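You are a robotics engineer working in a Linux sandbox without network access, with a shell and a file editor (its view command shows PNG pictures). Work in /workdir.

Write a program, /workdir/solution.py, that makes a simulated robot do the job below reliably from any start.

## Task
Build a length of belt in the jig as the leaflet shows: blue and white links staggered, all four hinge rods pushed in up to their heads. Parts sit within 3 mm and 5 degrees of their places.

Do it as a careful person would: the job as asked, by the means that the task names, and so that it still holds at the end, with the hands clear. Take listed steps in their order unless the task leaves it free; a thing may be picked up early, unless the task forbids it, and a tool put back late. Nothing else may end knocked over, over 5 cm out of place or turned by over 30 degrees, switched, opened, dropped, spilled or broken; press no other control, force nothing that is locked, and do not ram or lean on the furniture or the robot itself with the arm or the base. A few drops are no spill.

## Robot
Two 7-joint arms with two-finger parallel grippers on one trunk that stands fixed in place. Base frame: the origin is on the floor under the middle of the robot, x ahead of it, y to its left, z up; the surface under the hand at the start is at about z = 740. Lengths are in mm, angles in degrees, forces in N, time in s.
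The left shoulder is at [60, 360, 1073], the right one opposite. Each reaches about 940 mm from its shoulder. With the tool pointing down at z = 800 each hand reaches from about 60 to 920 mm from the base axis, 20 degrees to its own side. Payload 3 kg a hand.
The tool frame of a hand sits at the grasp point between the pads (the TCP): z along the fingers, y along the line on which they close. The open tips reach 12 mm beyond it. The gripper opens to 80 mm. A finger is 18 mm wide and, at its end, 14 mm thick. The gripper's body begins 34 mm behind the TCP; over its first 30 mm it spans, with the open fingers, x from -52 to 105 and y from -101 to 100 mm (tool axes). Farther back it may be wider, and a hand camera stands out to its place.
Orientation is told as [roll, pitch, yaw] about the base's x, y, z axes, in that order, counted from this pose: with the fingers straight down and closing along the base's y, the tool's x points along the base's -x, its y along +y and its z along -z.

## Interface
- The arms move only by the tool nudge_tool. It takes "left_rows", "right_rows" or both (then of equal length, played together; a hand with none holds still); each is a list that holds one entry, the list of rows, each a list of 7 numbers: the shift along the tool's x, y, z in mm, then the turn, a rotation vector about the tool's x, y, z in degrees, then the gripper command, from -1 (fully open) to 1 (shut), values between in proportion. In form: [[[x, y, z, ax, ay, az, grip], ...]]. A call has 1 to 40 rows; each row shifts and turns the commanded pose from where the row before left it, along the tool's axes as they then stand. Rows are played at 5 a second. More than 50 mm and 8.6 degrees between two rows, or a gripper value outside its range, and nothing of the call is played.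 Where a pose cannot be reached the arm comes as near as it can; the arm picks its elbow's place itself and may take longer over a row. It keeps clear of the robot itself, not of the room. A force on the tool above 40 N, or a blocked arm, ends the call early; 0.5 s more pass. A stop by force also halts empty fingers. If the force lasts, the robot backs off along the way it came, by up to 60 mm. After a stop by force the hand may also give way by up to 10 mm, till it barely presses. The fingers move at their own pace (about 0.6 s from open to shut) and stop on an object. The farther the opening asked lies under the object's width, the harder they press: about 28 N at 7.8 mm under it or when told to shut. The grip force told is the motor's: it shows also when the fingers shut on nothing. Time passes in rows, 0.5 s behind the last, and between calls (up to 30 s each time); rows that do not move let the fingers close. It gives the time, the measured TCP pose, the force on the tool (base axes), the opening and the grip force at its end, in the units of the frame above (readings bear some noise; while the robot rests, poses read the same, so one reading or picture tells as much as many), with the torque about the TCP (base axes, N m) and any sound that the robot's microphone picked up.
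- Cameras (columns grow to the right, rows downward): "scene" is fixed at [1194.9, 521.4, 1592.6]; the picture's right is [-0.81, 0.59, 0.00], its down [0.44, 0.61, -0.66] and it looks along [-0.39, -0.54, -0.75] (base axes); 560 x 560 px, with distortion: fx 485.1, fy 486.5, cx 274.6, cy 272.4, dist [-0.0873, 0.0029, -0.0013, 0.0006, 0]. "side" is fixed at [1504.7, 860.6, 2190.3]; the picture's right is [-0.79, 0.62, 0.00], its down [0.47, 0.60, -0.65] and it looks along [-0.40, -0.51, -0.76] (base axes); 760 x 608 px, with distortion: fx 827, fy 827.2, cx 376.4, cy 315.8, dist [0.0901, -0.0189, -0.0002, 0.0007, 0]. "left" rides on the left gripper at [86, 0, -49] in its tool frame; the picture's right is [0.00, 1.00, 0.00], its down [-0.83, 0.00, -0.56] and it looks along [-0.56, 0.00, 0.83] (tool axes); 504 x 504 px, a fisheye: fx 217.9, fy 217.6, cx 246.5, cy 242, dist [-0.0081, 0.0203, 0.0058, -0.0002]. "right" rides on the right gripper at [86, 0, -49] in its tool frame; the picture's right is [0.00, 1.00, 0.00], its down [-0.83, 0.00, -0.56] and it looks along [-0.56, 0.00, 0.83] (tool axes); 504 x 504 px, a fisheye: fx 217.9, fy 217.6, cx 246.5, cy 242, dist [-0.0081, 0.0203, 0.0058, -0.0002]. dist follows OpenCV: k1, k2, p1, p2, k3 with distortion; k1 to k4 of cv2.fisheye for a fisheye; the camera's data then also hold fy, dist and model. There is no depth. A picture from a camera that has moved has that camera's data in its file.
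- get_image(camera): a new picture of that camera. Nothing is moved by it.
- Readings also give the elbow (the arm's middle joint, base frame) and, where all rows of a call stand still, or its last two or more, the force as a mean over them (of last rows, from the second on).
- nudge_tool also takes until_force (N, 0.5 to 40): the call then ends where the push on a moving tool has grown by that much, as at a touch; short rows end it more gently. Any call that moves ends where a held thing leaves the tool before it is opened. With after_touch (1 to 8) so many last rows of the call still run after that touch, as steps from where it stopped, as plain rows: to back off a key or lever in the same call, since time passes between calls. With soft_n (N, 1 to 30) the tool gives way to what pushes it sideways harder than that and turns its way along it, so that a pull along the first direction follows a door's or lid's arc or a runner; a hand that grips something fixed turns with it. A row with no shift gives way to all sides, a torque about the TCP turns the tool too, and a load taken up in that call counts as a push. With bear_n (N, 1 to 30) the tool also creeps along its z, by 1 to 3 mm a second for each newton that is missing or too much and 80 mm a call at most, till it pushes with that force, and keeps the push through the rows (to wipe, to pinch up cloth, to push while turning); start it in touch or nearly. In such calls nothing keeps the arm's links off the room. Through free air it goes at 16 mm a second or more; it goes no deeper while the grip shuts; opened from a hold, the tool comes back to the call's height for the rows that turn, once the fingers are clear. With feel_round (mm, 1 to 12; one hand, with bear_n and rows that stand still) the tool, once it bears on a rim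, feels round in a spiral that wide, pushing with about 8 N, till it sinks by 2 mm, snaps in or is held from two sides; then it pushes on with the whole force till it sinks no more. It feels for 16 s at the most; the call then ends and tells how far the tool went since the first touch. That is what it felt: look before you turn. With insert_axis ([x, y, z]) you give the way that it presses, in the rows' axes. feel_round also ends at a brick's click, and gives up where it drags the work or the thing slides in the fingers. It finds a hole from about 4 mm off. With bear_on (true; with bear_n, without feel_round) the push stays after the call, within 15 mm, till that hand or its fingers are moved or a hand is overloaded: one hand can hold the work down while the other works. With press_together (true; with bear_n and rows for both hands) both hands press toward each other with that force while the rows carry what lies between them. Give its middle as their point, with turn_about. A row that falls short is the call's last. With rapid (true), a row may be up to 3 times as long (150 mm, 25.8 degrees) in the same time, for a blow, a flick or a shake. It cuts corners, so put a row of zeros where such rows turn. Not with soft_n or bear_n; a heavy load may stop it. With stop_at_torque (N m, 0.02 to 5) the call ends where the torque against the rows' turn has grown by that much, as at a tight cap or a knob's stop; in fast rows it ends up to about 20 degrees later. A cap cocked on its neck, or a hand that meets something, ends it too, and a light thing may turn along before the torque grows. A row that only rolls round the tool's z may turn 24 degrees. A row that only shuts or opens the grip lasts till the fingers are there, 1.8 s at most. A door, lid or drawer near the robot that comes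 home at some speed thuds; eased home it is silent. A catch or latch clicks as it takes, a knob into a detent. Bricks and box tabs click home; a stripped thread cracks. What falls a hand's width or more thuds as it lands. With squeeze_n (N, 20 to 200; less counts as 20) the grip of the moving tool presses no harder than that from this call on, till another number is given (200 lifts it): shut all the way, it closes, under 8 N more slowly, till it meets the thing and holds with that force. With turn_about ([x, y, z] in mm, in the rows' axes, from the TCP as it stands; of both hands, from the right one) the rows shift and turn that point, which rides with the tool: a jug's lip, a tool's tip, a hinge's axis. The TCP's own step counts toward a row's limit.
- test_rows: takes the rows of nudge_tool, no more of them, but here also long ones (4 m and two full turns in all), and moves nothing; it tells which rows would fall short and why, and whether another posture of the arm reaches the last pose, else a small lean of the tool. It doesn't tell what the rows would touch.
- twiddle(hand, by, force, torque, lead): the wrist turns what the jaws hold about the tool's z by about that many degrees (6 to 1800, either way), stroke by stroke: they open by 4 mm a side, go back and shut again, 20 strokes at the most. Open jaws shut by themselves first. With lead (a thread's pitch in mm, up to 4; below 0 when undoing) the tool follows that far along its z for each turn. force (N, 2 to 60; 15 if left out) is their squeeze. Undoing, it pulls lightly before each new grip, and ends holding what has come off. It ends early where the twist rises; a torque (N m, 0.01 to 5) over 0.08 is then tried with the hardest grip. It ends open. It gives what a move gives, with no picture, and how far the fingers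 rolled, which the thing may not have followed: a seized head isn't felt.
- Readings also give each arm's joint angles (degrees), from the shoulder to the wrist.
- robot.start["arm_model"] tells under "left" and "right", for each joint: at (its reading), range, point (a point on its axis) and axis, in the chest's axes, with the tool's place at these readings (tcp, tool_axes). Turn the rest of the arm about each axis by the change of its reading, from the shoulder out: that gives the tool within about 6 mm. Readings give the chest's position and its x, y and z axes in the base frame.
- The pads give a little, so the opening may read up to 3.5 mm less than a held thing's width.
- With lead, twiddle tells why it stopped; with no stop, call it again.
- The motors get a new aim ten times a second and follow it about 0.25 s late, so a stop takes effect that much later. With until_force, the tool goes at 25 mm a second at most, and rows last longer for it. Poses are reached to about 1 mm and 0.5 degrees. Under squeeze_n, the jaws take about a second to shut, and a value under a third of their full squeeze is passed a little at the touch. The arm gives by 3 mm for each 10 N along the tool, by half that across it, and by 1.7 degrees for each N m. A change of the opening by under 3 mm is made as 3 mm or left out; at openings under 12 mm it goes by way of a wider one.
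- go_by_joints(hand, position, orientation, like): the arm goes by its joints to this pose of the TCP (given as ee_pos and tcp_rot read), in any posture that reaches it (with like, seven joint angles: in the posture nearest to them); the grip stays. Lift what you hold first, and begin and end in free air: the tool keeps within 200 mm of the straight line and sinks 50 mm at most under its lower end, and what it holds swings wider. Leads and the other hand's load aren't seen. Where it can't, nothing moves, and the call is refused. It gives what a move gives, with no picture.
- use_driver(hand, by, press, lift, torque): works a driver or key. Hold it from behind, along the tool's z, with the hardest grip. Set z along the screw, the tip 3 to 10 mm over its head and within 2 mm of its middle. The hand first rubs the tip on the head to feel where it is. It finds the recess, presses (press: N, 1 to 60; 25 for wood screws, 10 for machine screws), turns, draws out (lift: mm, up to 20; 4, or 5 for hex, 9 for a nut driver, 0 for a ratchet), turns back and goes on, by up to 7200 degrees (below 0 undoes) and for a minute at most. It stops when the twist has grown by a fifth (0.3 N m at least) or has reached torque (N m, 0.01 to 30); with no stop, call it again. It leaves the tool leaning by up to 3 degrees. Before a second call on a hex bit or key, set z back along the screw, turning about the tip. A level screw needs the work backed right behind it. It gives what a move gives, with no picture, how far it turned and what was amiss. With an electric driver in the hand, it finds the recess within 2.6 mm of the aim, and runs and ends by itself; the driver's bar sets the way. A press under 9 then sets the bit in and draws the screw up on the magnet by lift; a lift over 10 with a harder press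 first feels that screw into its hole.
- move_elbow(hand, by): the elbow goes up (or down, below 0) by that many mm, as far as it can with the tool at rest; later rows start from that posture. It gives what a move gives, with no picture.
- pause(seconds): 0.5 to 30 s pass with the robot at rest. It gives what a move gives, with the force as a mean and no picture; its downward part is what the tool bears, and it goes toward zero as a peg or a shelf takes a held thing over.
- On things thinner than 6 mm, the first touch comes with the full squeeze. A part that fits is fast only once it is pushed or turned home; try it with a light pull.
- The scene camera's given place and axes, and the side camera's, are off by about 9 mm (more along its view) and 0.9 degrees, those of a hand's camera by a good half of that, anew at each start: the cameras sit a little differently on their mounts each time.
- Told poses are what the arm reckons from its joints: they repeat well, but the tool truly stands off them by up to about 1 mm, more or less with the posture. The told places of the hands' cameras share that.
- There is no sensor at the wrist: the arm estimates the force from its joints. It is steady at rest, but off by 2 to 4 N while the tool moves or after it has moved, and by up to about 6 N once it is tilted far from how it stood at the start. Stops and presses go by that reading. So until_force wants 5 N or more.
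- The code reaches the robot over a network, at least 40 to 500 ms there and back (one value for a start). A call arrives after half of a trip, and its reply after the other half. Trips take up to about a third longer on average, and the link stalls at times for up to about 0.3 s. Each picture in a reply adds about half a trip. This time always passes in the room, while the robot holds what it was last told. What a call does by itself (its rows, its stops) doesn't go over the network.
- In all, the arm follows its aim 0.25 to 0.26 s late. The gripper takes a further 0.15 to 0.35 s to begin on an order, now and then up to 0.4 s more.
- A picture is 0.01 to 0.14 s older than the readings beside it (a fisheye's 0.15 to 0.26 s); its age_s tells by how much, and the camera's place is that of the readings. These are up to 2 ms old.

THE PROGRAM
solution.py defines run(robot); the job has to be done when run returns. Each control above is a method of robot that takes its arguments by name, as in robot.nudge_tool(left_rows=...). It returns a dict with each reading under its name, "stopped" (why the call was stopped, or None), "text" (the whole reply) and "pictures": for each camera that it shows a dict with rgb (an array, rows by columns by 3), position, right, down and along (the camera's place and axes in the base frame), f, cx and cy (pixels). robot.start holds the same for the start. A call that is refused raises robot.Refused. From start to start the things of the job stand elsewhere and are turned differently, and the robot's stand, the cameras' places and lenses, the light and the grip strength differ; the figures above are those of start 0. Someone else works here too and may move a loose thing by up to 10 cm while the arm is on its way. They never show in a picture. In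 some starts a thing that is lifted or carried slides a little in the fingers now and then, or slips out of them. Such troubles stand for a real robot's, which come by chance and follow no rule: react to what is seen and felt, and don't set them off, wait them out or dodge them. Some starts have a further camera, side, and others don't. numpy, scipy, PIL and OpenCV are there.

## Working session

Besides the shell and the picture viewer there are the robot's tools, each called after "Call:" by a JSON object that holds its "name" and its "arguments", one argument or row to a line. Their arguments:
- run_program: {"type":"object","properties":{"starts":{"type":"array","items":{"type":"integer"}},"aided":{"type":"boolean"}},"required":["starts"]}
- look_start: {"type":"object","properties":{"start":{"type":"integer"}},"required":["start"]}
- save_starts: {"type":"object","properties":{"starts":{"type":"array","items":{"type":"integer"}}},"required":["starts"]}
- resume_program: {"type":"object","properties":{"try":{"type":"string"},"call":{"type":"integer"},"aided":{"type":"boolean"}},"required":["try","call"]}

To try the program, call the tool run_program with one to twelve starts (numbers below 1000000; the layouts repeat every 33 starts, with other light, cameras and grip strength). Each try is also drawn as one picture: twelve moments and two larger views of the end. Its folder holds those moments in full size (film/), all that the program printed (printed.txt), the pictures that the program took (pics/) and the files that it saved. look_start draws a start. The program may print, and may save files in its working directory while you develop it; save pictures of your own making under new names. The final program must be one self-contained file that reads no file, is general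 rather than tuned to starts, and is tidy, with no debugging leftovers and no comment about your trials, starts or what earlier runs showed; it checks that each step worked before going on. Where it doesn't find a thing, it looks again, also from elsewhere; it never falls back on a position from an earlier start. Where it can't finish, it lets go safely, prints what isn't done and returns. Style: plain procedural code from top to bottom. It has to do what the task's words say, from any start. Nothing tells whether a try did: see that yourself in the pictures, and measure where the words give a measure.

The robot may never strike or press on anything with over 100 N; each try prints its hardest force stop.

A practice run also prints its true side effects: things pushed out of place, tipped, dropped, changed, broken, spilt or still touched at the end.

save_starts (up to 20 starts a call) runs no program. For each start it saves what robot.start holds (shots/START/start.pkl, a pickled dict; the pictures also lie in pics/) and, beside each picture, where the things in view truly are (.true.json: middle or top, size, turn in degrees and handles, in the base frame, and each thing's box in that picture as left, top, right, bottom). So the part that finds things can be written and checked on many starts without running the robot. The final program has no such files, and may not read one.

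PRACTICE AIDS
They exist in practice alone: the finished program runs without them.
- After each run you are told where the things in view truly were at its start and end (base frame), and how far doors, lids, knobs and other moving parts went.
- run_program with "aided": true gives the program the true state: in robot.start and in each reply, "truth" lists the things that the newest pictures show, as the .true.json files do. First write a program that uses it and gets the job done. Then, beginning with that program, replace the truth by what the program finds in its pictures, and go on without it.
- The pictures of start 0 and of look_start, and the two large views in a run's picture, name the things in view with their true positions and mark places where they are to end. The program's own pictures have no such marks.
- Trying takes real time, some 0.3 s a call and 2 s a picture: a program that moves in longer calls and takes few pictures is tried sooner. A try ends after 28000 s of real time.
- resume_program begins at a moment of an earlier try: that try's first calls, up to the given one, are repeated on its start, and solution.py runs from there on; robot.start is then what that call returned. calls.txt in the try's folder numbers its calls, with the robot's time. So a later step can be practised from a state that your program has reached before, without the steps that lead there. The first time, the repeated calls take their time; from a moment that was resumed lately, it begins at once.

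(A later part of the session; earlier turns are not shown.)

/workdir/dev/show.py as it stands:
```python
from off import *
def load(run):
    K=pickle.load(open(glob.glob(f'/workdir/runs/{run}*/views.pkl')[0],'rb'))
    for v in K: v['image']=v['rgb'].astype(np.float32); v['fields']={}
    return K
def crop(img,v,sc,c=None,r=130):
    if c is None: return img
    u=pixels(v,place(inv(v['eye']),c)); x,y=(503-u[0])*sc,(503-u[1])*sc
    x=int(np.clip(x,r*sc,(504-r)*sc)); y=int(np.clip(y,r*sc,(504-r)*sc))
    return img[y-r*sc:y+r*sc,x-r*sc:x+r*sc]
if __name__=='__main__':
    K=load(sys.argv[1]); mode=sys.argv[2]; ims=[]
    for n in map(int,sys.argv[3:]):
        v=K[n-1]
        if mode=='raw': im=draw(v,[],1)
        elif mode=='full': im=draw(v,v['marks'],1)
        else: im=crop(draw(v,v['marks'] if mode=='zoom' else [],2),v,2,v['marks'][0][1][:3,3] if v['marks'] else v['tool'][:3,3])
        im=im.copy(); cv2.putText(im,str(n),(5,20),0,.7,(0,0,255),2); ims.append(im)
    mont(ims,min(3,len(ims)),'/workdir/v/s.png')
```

```bash
cd /workdir/runs/039_start535; grep -v "stride\|  jig\|sighting\|settled\|travel" log.txt | sed -n 1,150p | cut -c1-200
```

```text
204s c53 #10  calibrated [-1.0 0.8 10.7 -0.1 -0.3 -0.2 4.6 0.0 -7.2 -0.1 0.1 0.1 660.2 -29.5 90.0] rms 0.54
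204s c53 #10  calibrated [-1.0 0.8 10.7 -0.1 -0.3 -0.2 4.7 0.1 -7.2 -0.1 0.1 0.1 660.2 -29.5 90.0] rms 0.51
204s c53 #10  leaflet [484.2 -3.3 740.0] 106.45
204s c53 #10  found blue [646.5 -220.8 740.0] 78.49 0.69
204s c53 #10  found blue [461.3 -341.7 740.0] 59.92 0.67
204s c53 #10  found blue [640.6 144.8 740.0] 100.41 0.67
204s c53 #10  found blue [864.0 -240.1 740.0] 72.80 0.59
204s c53 #10  found rod [697.9 408.3 759.1] 116.53 0.73
204s c53 #10  found rod [607.1 362.8 759.1] 116.45 0.68
204s c53 #10  found rod [667.7 392.8 759.1] 116.67 0.68
204s c53 #10  found rod [637.2 378.3 759.0] 116.56 0.65
204s c53 #10  found white [701.0 -459.0 740.0] 120.69 0.68
204s c53 #10  found white [380.4 259.8 740.0] 138.62 0.66
204s c53 #10  found white [741.4 -291.5 740.0] 70.38 0.62
204s c53 #10  found white [926.2 -36.1 740.0] 79.63 0.62
204s c53 #10 r PLAN SWEEP [926.2 -36.1 740.0] 17.66 [646.5 -220.8 740.0] [916.1 -109.1 743.0] [827.2 -14.2 743.0] [0.0 26.0 0.0]
236s c62 #11 r close blue [646.0 -220.4 740.0] 78.38 moved 0.64 0.84 aslant [-0.0 -0.1 -0.4] [-0.3 -0.2 0.0] 0.84
241s c64 #11 r down 0.30 [-0.3 -0.2 -0.0]
243s c65 #11 r gripped 5.40 23.90 [1.4, 1.6, -0.7]
260s c76 #12 r in hand blue [1.0 -0.1 -1.8] [-0.9 -2.7 -0.1] 0.86 0.86
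264s c77 #12 r   at [0.0 -0.5 0.4]
270s c78 #12 r   swept [0.8 -1.7 -0.9]
287s c89 #14 r in hand blue [-0.0 0.1 0.0] [0.4 0.1 0.1] 0.84 0.84
290s c91 #14 r set down blue [647.0 -221.0 740.3] [-191.5 13.0 -29.7]
294s c93 #14 r FIND AGAIN white [881.7 11.3 740.0]
302s c98 #15  found white [914.7 12.3 740.0] 80.17 0.65
302s c98 #15 l PLAN SWEEP [914.7 12.3 740.0] -88.89 [640.6 144.8 740.0] [887.5 -41.4 743.0] [858.6 99.9 743.0] [0.0 42.0 0.0]
321s c107 #16 l close blue [640.5 144.3 740.0] 100.44 moved 0.47 0.84 aslant [0.0 -0.2 -0.2] [-0.9 -0.1 -0.0] 0.80
326s c109 #16 l down 0.31 [-0.3 -0.1 0.1]
328s c110 #16 l gripped 5.40 23.40 [0.9, -1.7, -4.0]
347s c123 #17 l in hand blue [-0.1 -0.1 -0.2] [-0.8 0.3 0.1] 0.85 0.85
351s c124 #17 l   at [-0.6 0.4 -0.1]
358s c125 #17 l   swept [-0.8 -1.0 1.0]
378s c137 #19 l in hand blue [1.5 0.1 -2.8] [-0.2 -3.3 -0.1] 0.80 0.80
382s c139 #19 l set down blue [640.6 144.2 740.0] [173.8 19.7 -30.0]
385s c141 #19 l FIND AGAIN white [900.3 83.0 740.0]
393s c146 #20  found white [940.1 103.5 740.0] 51.70 0.62
393s c146 #20 l PLAN SWEEP [940.1 103.5 740.0] -154.10 [640.6 144.8 740.0] [952.9 165.3 743.0] [842.5 72.5 743.0] [0.0 34.0 0.0]
404s c151 #21 l close blue [640.8 144.1 740.0] 100.09 moved 0.65 0.84 aslant [0.0 -0.2 -0.2] [-0.7 0.1 -0.0] 0.85
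409s c153 #21 l down 0.35 [0.1 -0.3 -0.2]
411s c154 #21 l gripped 5.40 24.30 [-0.7, -2.0, -0.8]
429s c166 #22 l in hand blue [0.5 0.0 0.1] [-0.8 -0.0 0.1] 0.85 0.85
433s c167 #22 l   at [-0.4 0.0 0.3]
440s c168 #22 l   swept [0.8 0.7 1.1]
459s c179 #24 l in hand blue [0.1 0.0 -0.1] [-0.2 -0.3 -0.0] 0.80 0.80
463s c181 #24 l set down blue [640.9 144.6 740.7] [174.2 19.5 -29.3]
467s c183 #24 l FIND AGAIN white [884.9 57.1 740.0]
474s c188 #25  found white [916.7 32.8 740.0] 109.62 0.71
474s c188 #25 l PLAN SWEEP [916.7 32.8 740.0] -110.93 [640.6 144.8 740.0] [879.2 -23.4 743.0] [856.6 113.7 743.0] [0.0 34.0 0.0]
485s c193 #26 l close blue [640.7 145.1 740.0] 100.47 moved 0.32 0.83 aslant [-0.0 -0.1 0.1] [-0.5 0.2 -0.0] 0.82
490s c195 #26 l down 0.64 [-0.1 -0.3 -0.6]
491s c196 #26 l gripped 5.40 24.00 [-0.7, -0.7, -1.5]
509s c208 #27 l in hand blue [0.5 0.0 0.6] [-0.7 -0.1 0.0] 0.91 0.91
513s c209 #27 l   at [0.2 -0.2 -0.3]
520s c210 #27 l   swept [2.5 -0.4 -1.3]
536s c221 #29 l in hand blue [0.0 0.0 -0.1] [-0.3 0.1 0.0] 0.82 0.82
540s c223 #29 l set down blue [640.6 144.5 740.2] [174.0 19.8 -29.8]
544s c225 #29 l FIND AGAIN white [905.4 101.3 740.0]
552s c230 #30  found white [921.1 143.7 740.0] 68.98 0.71
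552s c230 #30 l PLAN 0 white [921.1 143.7 740.0] cost 206.14 [28.0 40.0 -66.0] 12.00 to [772.4 138.4 740.0]
564s c235 #31 l close white [921.3 143.7 740.0] 68.91 moved 0.16 0.79 aslant [-0.2 -0.2 0.4] [-0.4 1.1 0.2] 0.81
569s c237 #31 l down 0.34 [-0.2 -0.3 -0.1]
571s c238 #31 l MISSED 39.00
575s c240 #31 l PLAN 0 white [921.3 143.7 740.0] cost 218.17 [28.0 40.0 -66.0] 0.00 to [772.4 138.4 740.0]
583s c244 #32 l close white [921.6 132.5 740.0] 62.54 moved 11.20 0.85 aslant [0.3 -0.3 1.0] [-0.5 -0.7 0.1] 0.86
583s c244 #32 l PLAN 0 white [921.6 132.5 740.0] cost 221.94 [25.6 36.6 -66.7] 12.00 to [772.4 138.4 740.0]
592s c248 #33 l close white [921.6 132.3 740.0] 62.54 moved 0.19 0.82 aslant [0.4 -0.3 1.0] [-0.5 -1.6 -0.1] 0.87
597s c250 #33 l down 0.19 [0.1 0.1 0.2]
599s c251 #33 l gripped 5.40 24.00 [-0.9, 0.7, -2.5]
607s c257 #34 l in hand white [-13.1 0.5 0.9] [-0.2 -1.7 -1.3] 0.45 0.87
610s c259 #34 l STOP stopped in row 5 (left hand): the force on the tool changed by as much [754.3 120.6 773.6] [754.0 120.0 768.6] [-0.2, 0.1, -0.7]
610s c259 #34 l LOST white [772.7 138.9 744.0] [168.5 -112.4 -26.0]
614s c261 #34 l FIND AGAIN white [772.7 138.9 744.0]
620s c265 #35  found white [773.5 139.0 740.0] 45.88 0.75
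620s c265 #35 r PLAN 0 blue [646.5 -220.8 740.0] cost 13.77 [0.0 0.0 0.0] 0.00 to [717.2 -54.6 770.0]
638s c274 #36 r close blue [646.3 -221.3 740.0] -101.75 moved 0.51 0.88 aslant [-0.3 0.1 -0.5] [0.7 0.2 -0.1] 0.86
642s c276 #36 r down 0.52 [0.3 -0.4 0.2]
644s c277 #36 r gripped 5.40 24.10 [1.5, -0.2, 0.5]
651s c282 #37 r in hand blue [0.5 -0.1 -0.1] [0.1 0.1 -0.0] 0.81 0.81
656s c286 #38 r in hand blue [-0.0 0.0 -0.0] [0.1 0.1 -0.1] 0.83 0.83
667s c293 #38 r lowered [-0.3 0.6 -0.1] [0.7, -0.3, 1.2]
671s c296 #39 r SEAT 0 [0.7 0.5 -0.2] [-0.1 0.2 -0.2] 0.91
671s c296 #39 r PLAN 1 white [701.0 -459.0 740.0] cost 14.58 [0.0 0.0 0.0] 0.00 to [717.3 20.4 770.0]
679s c301 #40 r close white [701.1 -458.9 740.0] 120.55 moved 0.13 0.87 aslant [-0.1 0.0 -0.1] [0.2 0.3 0.0] 0.87
684s c303 #40 r down 0.46 [0.3 0.3 0.1]
686s c304 #40 r gripped 5.40 24.10 [0.4, -0.1, 0.4]
692s c309 #41 r in hand white [-0.5 -0.0 0.5] [-0.1 -0.8 -0.1] 0.67 0.67
703s c318 #42 r in hand white [0.0 0.1 -0.2] [0.3 0.3 0.1] 0.78 0.78
713s c325 #42 r lowered [0.5 -0.3 0.3] [0.4, 0.8, 1.3]
717s c328 #43 r SEAT 1 [0.1 -0.8 0.2] [-0.2 -0.0 -0.1] 0.81
717s c328 #43 l PLAN 2 white [773.5 139.0 740.0] cost 16.36 [0.0 0.0 0.0] 0.00 to [679.2 -79.6 770.0]
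734s c337 #44 l close white [773.5 139.6 740.0] 46.13 moved 0.55 0.85 aslant [-0.3 0.0 0.4] [0.0 0.1 -0.0] 0.83
739s c339 #44 l down 0.45 [0.2 0.3 -0.2]
741s c340 #44 l gripped 5.40 24.20 [0.8, 0.7, -1.6]
742s call 341 NOTE stopped in row 3 (left hand): the held thing left the tool; the commanded pose is now the measured one
742s c341 #44 l STOP stopped in row 3 (left hand): the held thing left the tool; the comman [773.6 139.6 800.9] [773.5 139.6 801.3] [0.2, -1.0, -2.2]
744s c342 #44 l LOST white [773.7 139.6 772.6] [169.2 -113.3 2.6]
749s c344 #44 l FIND AGAIN white [773.7 139.6 772.6]
756s c348 #45  found white [774.1 141.7 740.0] 49.99 0.73
756s c348 #45 l PLAN 2 white [774.1 141.7 740.0] cost 16.35 [0.0 0.0 0.0] 0.00 to [679.2 -79.6 770.0]
766s c352 #46 l close white [774.3 142.1 740.0] 50.15 moved 0.48 0.87 aslant [-0.3 0.1 0.4] [0.3 0.3 -0.0] 0.87
770s c354 #46 l down 0.50 [-0.1 0.4 0.3]
772s c355 #46 l gripped 5.40 23.40 [-0.1, 0.7, -1.6]
777s call 358 NOTE stopped (left hand): the held thing left the tool; the commanded pose is now the measured one
779s c359 #46 l LOST white [725.5 17.1 802.2] [46.7 -65.3 32.2]
784s c361 #46 l FIND AGAIN white [725.5 17.1 802.2]
806s c374 #49 l FALLEN white on back 0.40 [696.8 310.3 740.0] 27.22 0.00
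949s c444 #61 r PLAN 2 white [741.4 -291.5 740.0] cost 15.23 [0.0 0.0 0.0] 0.00 to [679.2 -79.6 770.0]
960s c449 #62 r close white [744.8 -291.4 740.0] 63.21 moved 7.18 0.86 aslant [0.1 0.0 -0.3] [0.1 0.1 0.0] 0.86
964s c451 #62 r down 0.30 [0.2 0.1 -0.2]
967s c452 #62 r gripped 5.40 23.80 [0.3, -0.8, 1.1]
973s c457 #63 r in hand white [-0.5 0.1 0.5] [0.2 0.3 0.1] 0.84 0.84
984s c466 #64 r in hand white [-0.2 -0.2 -0.1] [-0.2 0.5 -0.3] 0.87 0.87
994s c473 #64 r STOP stopped in row 6 (right hand): the force on the tool changed by as muc [679.4 -79.3 812.1] [678.8 -79.5 797.8] [1.6, 0.3, 1.4]
994s c473 #64 r lowered [0.6 0.2 14.0] [1.6, 0.3, 1.4]
995s c475 #65 r in hand white [0.1 -0.1 -0.0] [-0.1 -0.1 -0.0] 0.81 0.81
1005s c482 #65 r STOP stopped in row 6 (right hand): the force on the tool changed by as muc [679.6 -79.2 811.7] [678.9 -79.4 797.9] [1.2, 1.0, 0.6]
1005s c482 #65 r lowered [0.7 0.2 13.5] [1.2, 1.0, 0.6]
1013s c489 #67 r in hand white [-0.1 0.1 0.3] [0.1 -0.3 0.2] 0.88 0.88
1017s c491 #67 r set down white [660.3 -169.9 740.7] [-140.4 -0.2 -29.3]
1026s c497 #68 r SEAT 0 [-0.2 0.1 -0.6] [-0.7 -1.0 -0.0] 0.30
1026s c497 #68 r SEAT 1 [-0.0 -0.0 -1.0] [2.0 0.9 0.5] 0.30
1032s c501 #69 r SEAT 0 [-0.3 -0.7 1.1] [-0.6 0.4 -0.8] 0.21
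1032s c501 #69 r SEAT 1 [-0.1 -1.0 0.7] [1.4 -1.7 -0.9] 0.34
1041s c506 #70 r SEAT 0 [0.3 1.4 -0.1] [2.8 -1.2 1.0] 0.33
1041s c506 #70 r SEAT 1 [0.1 -0.7 -1.0] [-1.0 0.4 1.6] 0.25
1041s c506 #70 r FIND AGAIN blue [717.2 -54.6 770.0]
1065s c519 #73 r FALLEN blue 0.80 [711.5 -53.6 769.8] 96.27 0.19
1205s c592 #85 r FIND AGAIN white [717.3 20.4 770.0]
1229s c606 #88 r FALLEN white 0.79 [712.9 27.2 774.6] 163.98 11.76
1375s c679 #100 r PLAN 0 blue [711.5 -53.6 769.8] cost 15.62 [0.0 0.0 0.0] 0.00 to [717.2 -54.6 770.0]
1385s c684 #101 r close blue [711.6 -53.5 769.8] 96.11 moved 0.17 0.94 aslant [-0.0 -0.0 -0.0] [-0.2 0.0 -0.0] 0.94
1392s c688 #101 r down 0.38 [-0.0 0.4 -0.1]
1394s c689 #101 r gripped 5.40 24.00 [1.0, 0.2, -0.1]
1399s c693 #102 r in hand blue [-0.9 -0.1 0.5] [0.2 0.6 -0.1] 0.81 0.81
1409s c702 #103 r in hand blue [-0.0 0.1 -0.1] [0.1 0.0 0.0] 0.82 0.82
1420s c709 #103 r lowered [0.2 0.7 0.3] [0.7, -1.1, 0.7]
1424s c712 #104 r SEAT 0 [1.0 -0.6 -0.2] [-0.4 0.1 -0.3] 0.90
1424s c712 #104 l PLAN 1 white [712.9 27.2 774.6] cost 15.82 [0.0 0.0 0.0] 0.00 to [717.3 20.4 770.0]
1441s c721 #105 l close white [713.5 27.4 774.6] 163.90 moved 0.70 0.84 aslant [0.6 0.0 0.8] [0.2 -0.4 -0.1] 0.86
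1445s c723 #105 l down 0.37 [0.2 0.2 0.3]
1447s c724 #105 l gripped 5.40 24.10 [1.0, -0.9, -1.3]
1453s c728 #106 l in hand white [-0.7 0.2 0.3] [0.2 0.3 -0.0] 0.89 0.89
1463s c737 #107 l in hand white [0.0 -0.1 -0.0] [-0.1 0.1 -0.0] 0.88 0.88
1474s c744 #107 l lowered [-0.3 -0.1 0.3] [-0.4, -2.1, -2.2]
1478s c747 #108 l SEAT 1 [0.0 0.4 0.5] [-0.4 -0.5 0.2] 0.89
1478s c747 #108 r PLAN 2 white [660.1 -169.5 740.0] cost 14.24 [0.0 0.0 0.0] 0.00 to [679.2 -79.6 770.0]
1495s c756 #109 r close white [660.4 -169.4 740.0] 89.78 moved 0.27 0.81 aslant [0.2 -0.1 -0.1] [-0.3 -0.8 0.0] 0.81
1500s c758 #109 r down 0.26 [-0.2 -0.1 0.2]
1502s c759 #109 r gripped 5.40 24.50 [1.0, 0.1, 0.4]
```

View /workdir/runs/039_start535/film.png

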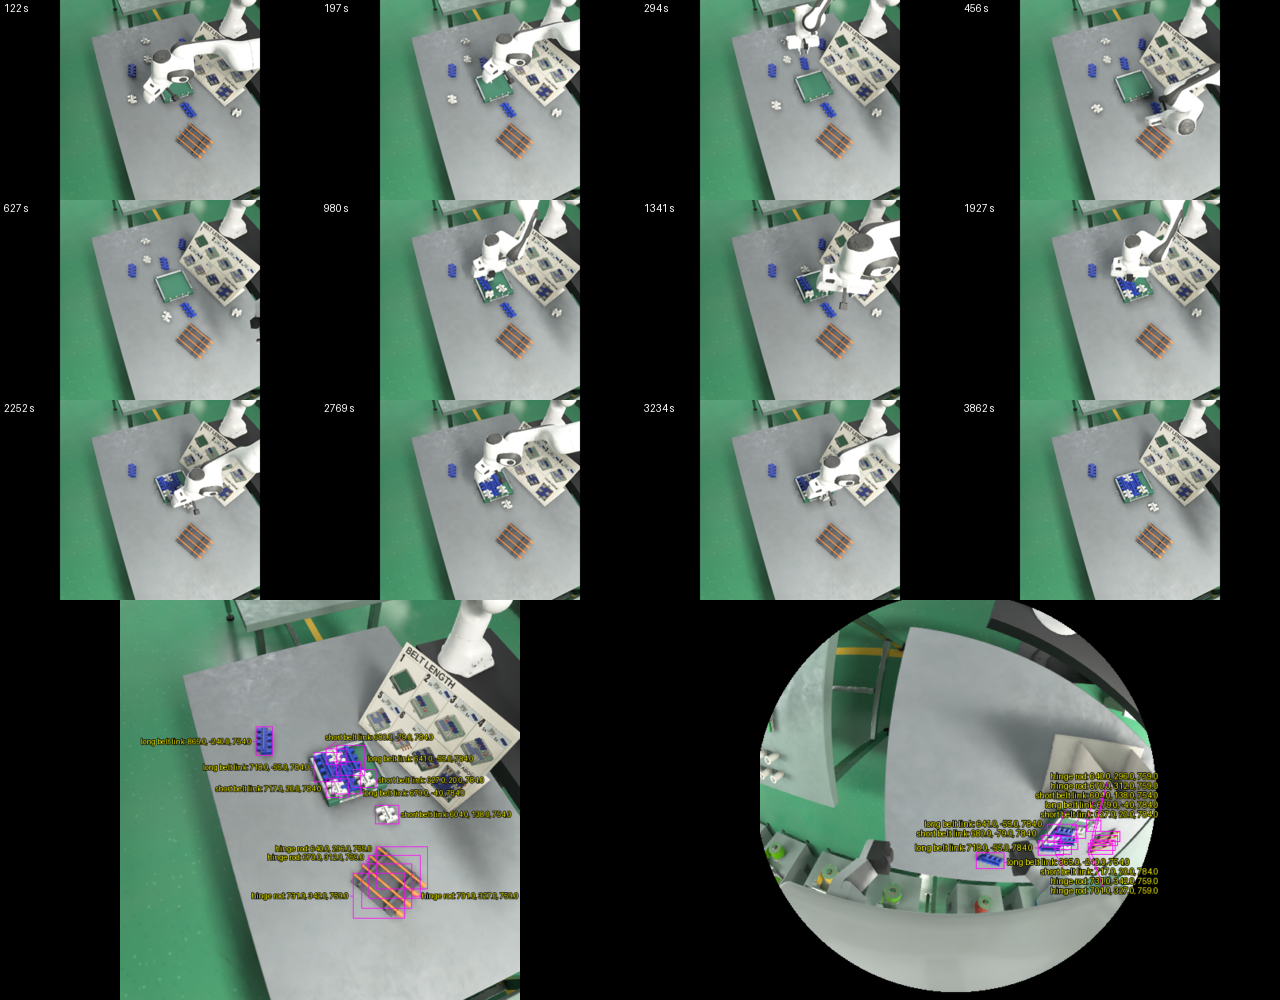

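```bash
cd /workdir/runs/039_start535; grep -v "stride\|  jig\|sighting\|settled\|travel\|in hand\| down \|gripped\| close " log.txt | awk '$1+0>1500' | cut -c1-150 | head -70; cd ../../dev; python3 show.py 039 raw 12 13 17 18 22 23 47 48 49
```

```text
1528s c780 #111 r lowered [0.2 0.0 0.3] [1.7, 0.8, -0.4]
1532s c783 #112 r SEAT 2 [0.0 -0.3 0.1] [0.1 -0.4 0.2] 0.79
1532s c783 #112 l PLAN 3 blue [640.6 144.8 740.0] cost 14.06 [0.0 0.0 0.0] 0.00 to [679.3 -4.6 770.0]
1582s c817 #115 l lowered [-0.0 -0.2 0.3] [0.2, -0.1, -2.3]
1586s c820 #116 l SEAT 3 [-0.3 -0.1 0.1] [-0.7 -0.1 0.0] 0.81
1586s c820 #116 r PLAN 4 blue [461.3 -341.7 740.0] cost 59.53 [0.0 0.0 0.0] 0.00 to [641.2 -54.5 770.0]
1621s c840 #118 r STOP stopped in row 5 (right hand): the force on the tool changed by as muc [642.2 -53.8 823.9] [640.6 -54.1 815.8] [2.2, -0.4, -0.4
1640s c853 #120 r SEAT 0 [-0.6 -0.3 0.5] [0.0 0.3 -0.1] 0.84
1640s c853 #120 r SEAT 1 [-1.3 0.5 0.5] [-0.3 0.6 -0.2] 0.86
1640s c853 #120 r SEAT 2 [-0.3 -0.1 0.8] [-0.1 0.6 -0.1] 0.84
1640s c853 #120 r SEAT 3 [-0.2 -0.0 -0.4] [0.9 -0.2 -0.0] 0.83
1640s c853 #120 r PLAN 4 blue [688.1 -225.6 740.0] cost 14.47 [0.0 0.0 0.0] 0.00 to [641.2 -54.5 770.0]
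1664s c868 #122 r STOP stopped in row 5 (right hand): the force on the tool changed by as muc [642.3 -54.0 823.5] [640.8 -54.1 816.2] [1.4, -1.5, -1.2
1684s c881 #124 r SEAT 0 [-0.5 -0.3 0.4] [0.0 0.1 0.0] 0.82
1684s c881 #124 r SEAT 1 [-0.8 0.3 0.3] [-0.8 0.0 -0.6] 0.82
1684s c881 #124 r SEAT 2 [-0.2 -0.1 0.7] [-0.2 0.4 -0.0] 0.85
1684s c881 #124 r SEAT 3 [-0.2 0.0 -0.2] [0.9 -0.3 -0.0] 0.84
1684s c881 #124 r PLAN 4 blue [688.1 -225.6 740.0] cost 14.47 [0.0 0.0 0.0] 0.00 to [641.2 -54.5 770.0]
1709s c898 #126 r STOP stopped in row 5 (right hand): the force on the tool changed by as muc [642.3 -54.0 824.1] [640.6 -54.9 816.0] [1.2, -0.5, -0.8
1730s c912 #128 r SEAT 0 [-0.5 -0.2 0.5] [0.0 0.2 0.0] 0.82
1730s c912 #128 r SEAT 1 [-0.7 0.3 0.0] [-0.3 0.3 -0.2] 0.85
1730s c912 #128 r SEAT 2 [-0.2 -0.0 0.6] [-0.1 0.4 0.1] 0.88
1730s c912 #128 r SEAT 3 [-0.3 0.0 -0.2] [0.8 -0.1 0.0] 0.86
1730s c912 #128 r PLAN 4 blue [688.1 -225.6 740.0] cost 14.47 [0.0 0.0 0.0] 0.00 to [641.2 -54.5 770.0]
1746s call 921 NOTE stopped in row 3 (right hand): the held thing left the tool; the commanded pose is now the measured one
1746s c921 #129 r STOP stopped in row 3 (right hand): the held thing left the tool; the comma [688.3 -225.8 801.7] [688.8 -225.8 801.3] [1.6, -0.5, 0.
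1748s c922 #129 r LOST blue [688.4 -225.7 773.2] [-196.2 -28.3 3.2]
1754s c924 #129 r FIND AGAIN blue [688.4 -225.7 773.2]
1758s c928 #130  found blue [686.3 -224.9 740.0] 102.81 0.73
1876s c1000 #142 r PLAN 4 blue [686.3 -224.9 740.0] cost 14.44 [0.0 0.0 0.0] 0.00 to [641.2 -54.5 770.0]
1902s c1015 #144 r STOP stopped in row 5 (right hand): the force on the tool changed by as muc [642.2 -54.8 823.8] [640.7 -54.7 816.0] [0.7, -0.6, -0.
1924s c1029 #146 r SEAT 0 [-0.6 -0.2 0.5] [0.1 0.2 -0.0] 0.83
1924s c1029 #146 r SEAT 1 [-1.3 0.5 0.4] [-0.4 0.8 -0.4] 0.84
1924s c1029 #146 r SEAT 2 [-0.2 -0.1 0.6] [-0.1 0.4 0.0] 0.87
1924s c1029 #146 r SEAT 3 [-0.4 -0.0 -0.2] [0.8 -0.1 -0.1] 0.86
1924s c1029 #146 r PLAN 4 blue [688.1 -225.6 740.0] cost 14.47 [0.0 0.0 0.0] 0.00 to [641.2 -54.5 770.0]
1947s c1044 #148 r STOP stopped in row 5 (right hand): the force on the tool changed by as muc [641.9 -53.8 824.1] [640.9 -54.0 816.4] [1.1, 0.4, -0.8
1969s c1058 #150 r SEAT 0 [-0.6 -0.3 0.6] [0.0 0.3 -0.1] 0.84
1969s c1058 #150 r SEAT 1 [-1.2 0.3 0.2] [-0.4 0.9 -0.5] 0.84
1969s c1058 #150 r SEAT 2 [-0.2 -0.1 0.5] [-0.2 0.5 -0.0] 0.83
1969s c1058 #150 r SEAT 3 [-0.2 -0.1 -0.5] [0.8 -0.2 -0.1] 0.82
1969s c1058 #150 r PLAN 4 blue [688.1 -225.6 740.0] cost 14.47 [0.0 0.0 0.0] 0.00 to [641.2 -54.5 770.0]
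1993s c1073 #152 r STOP stopped in row 5 (right hand): the force on the tool changed by as muc [642.7 -54.7 823.9] [640.9 -54.8 816.3] [1.9, 0.1, -2.3
2015s c1087 #154 r SEAT 0 [-0.5 -0.3 0.4] [-0.0 0.2 -0.0] 0.83
2015s c1087 #154 r SEAT 1 [-1.0 0.4 0.1] [-0.3 0.5 -0.3] 0.81
2015s c1087 #154 r SEAT 2 [-0.2 -0.1 0.7] [-0.3 0.3 0.0] 0.86
2015s c1087 #154 r SEAT 3 [-0.0 0.1 -0.2] [0.8 -0.1 -0.2] 0.82
2015s c1087 #154 r PLAN 4 blue [688.1 -225.6 740.0] cost 14.47 [0.0 0.0 0.0] 0.00 to [641.2 -54.5 770.0]
2057s c1119 #158 r STOP stopped in row 2 (right hand): the force on the tool passed its limit  [641.6 -53.9 815.9] [641.1 -52.6 818.5] [0.5, -2.9, -0.
2083s c1141 #160 r STOP stopped in row 6 (right hand): the force on the tool changed by as muc [641.4 -51.3 811.5] [640.7 -51.6 798.3] [-0.2, -2.3, 0.
2083s c1141 #160 r lowered [0.7 0.3 12.9] [-0.2, -2.3, 0.7]
2095s c1150 #161 r lowered [-0.1 0.0 0.1] [0.3, -1.9, 1.5]
2099s c1153 #162 r SEAT 4 [-0.3 -0.5 0.2] [-0.3 0.1 -0.2] 0.83
2099s c1153 #162 r PLAN 5 white [380.4 259.8 740.0] cost 77.28 [5.2 29.7 -19.5] 0.00 to [520.3 110.6 740.0]
2144s c1172 #164 l PLAN 5 white [520.3 110.6 740.0] cost 12.84 [0.0 0.0 0.0] 0.00 to [641.3 20.5 770.0]
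2175s c1191 #166 l STOP stopped in row 5 (left hand): the force on the tool changed by as much [642.2 19.7 826.1] [641.3 20.4 816.1] [0.8, -0.7, -2.8]
2196s c1205 #168 l SEAT 0 [0.5 -0.3 0.5] [0.1 -0.4 0.2] 0.82
2196s c1205 #168 l SEAT 1 [0.0 0.0 0.6] [-0.4 -0.4 -0.9] 0.81
2196s c1205 #168 l SEAT 2 [0.6 -0.4 -0.1] [0.1 -0.1 -0.1] 0.91
2196s c1205 #168 l SEAT 3 [0.6 -0.1 0.2] [0.5 -0.1 -0.4] 0.77
2196s c1205 #168 l SEAT 4 [-0.3 -0.1 -0.2] [-0.1 0.1 -0.1] 0.82
2196s c1205 #168 l PLAN 5 white [660.4 138.5 740.0] cost 14.43 [0.0 0.0 0.0] 0.00 to [641.3 20.5 770.0]
2219s c1220 #170 l STOP stopped in row 5 (left hand): the force on the tool changed by as much [642.3 19.1 826.5] [641.4 19.5 816.0] [-0.3, -0.2, -1.5
2240s c1234 #172 l SEAT 0 [0.4 -0.4 0.3] [0.0 -0.2 0.1] 0.84
2240s c1234 #172 l SEAT 1 [-0.0 -0.1 0.5] [-0.5 -0.5 -0.9] 0.82
2240s c1234 #172 l SEAT 2 [0.4 -0.4 -0.3] [0.1 0.1 -0.2] 0.88
2240s c1234 #172 l SEAT 3 [0.6 -0.1 0.1] [0.5 -0.1 -0.5] 0.79
2240s c1234 #172 l SEAT 4 [-0.2 -0.2 -0.2] [-0.2 -0.1 -0.1] 0.79
2240s c1234 #172 l PLAN 5 white [632.3 110.5 740.0] cost 14.15 [0.0 0.0 0.0] 0.00 to [641.3 20.5 770.0]
2262s c1248 #174 l STOP stopped in row 5 (left hand): the force on the tool changed by as much [642.5 19.8 826.1] [641.7 19.7 816.1] [0.4, -0.3, -1.4]
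```

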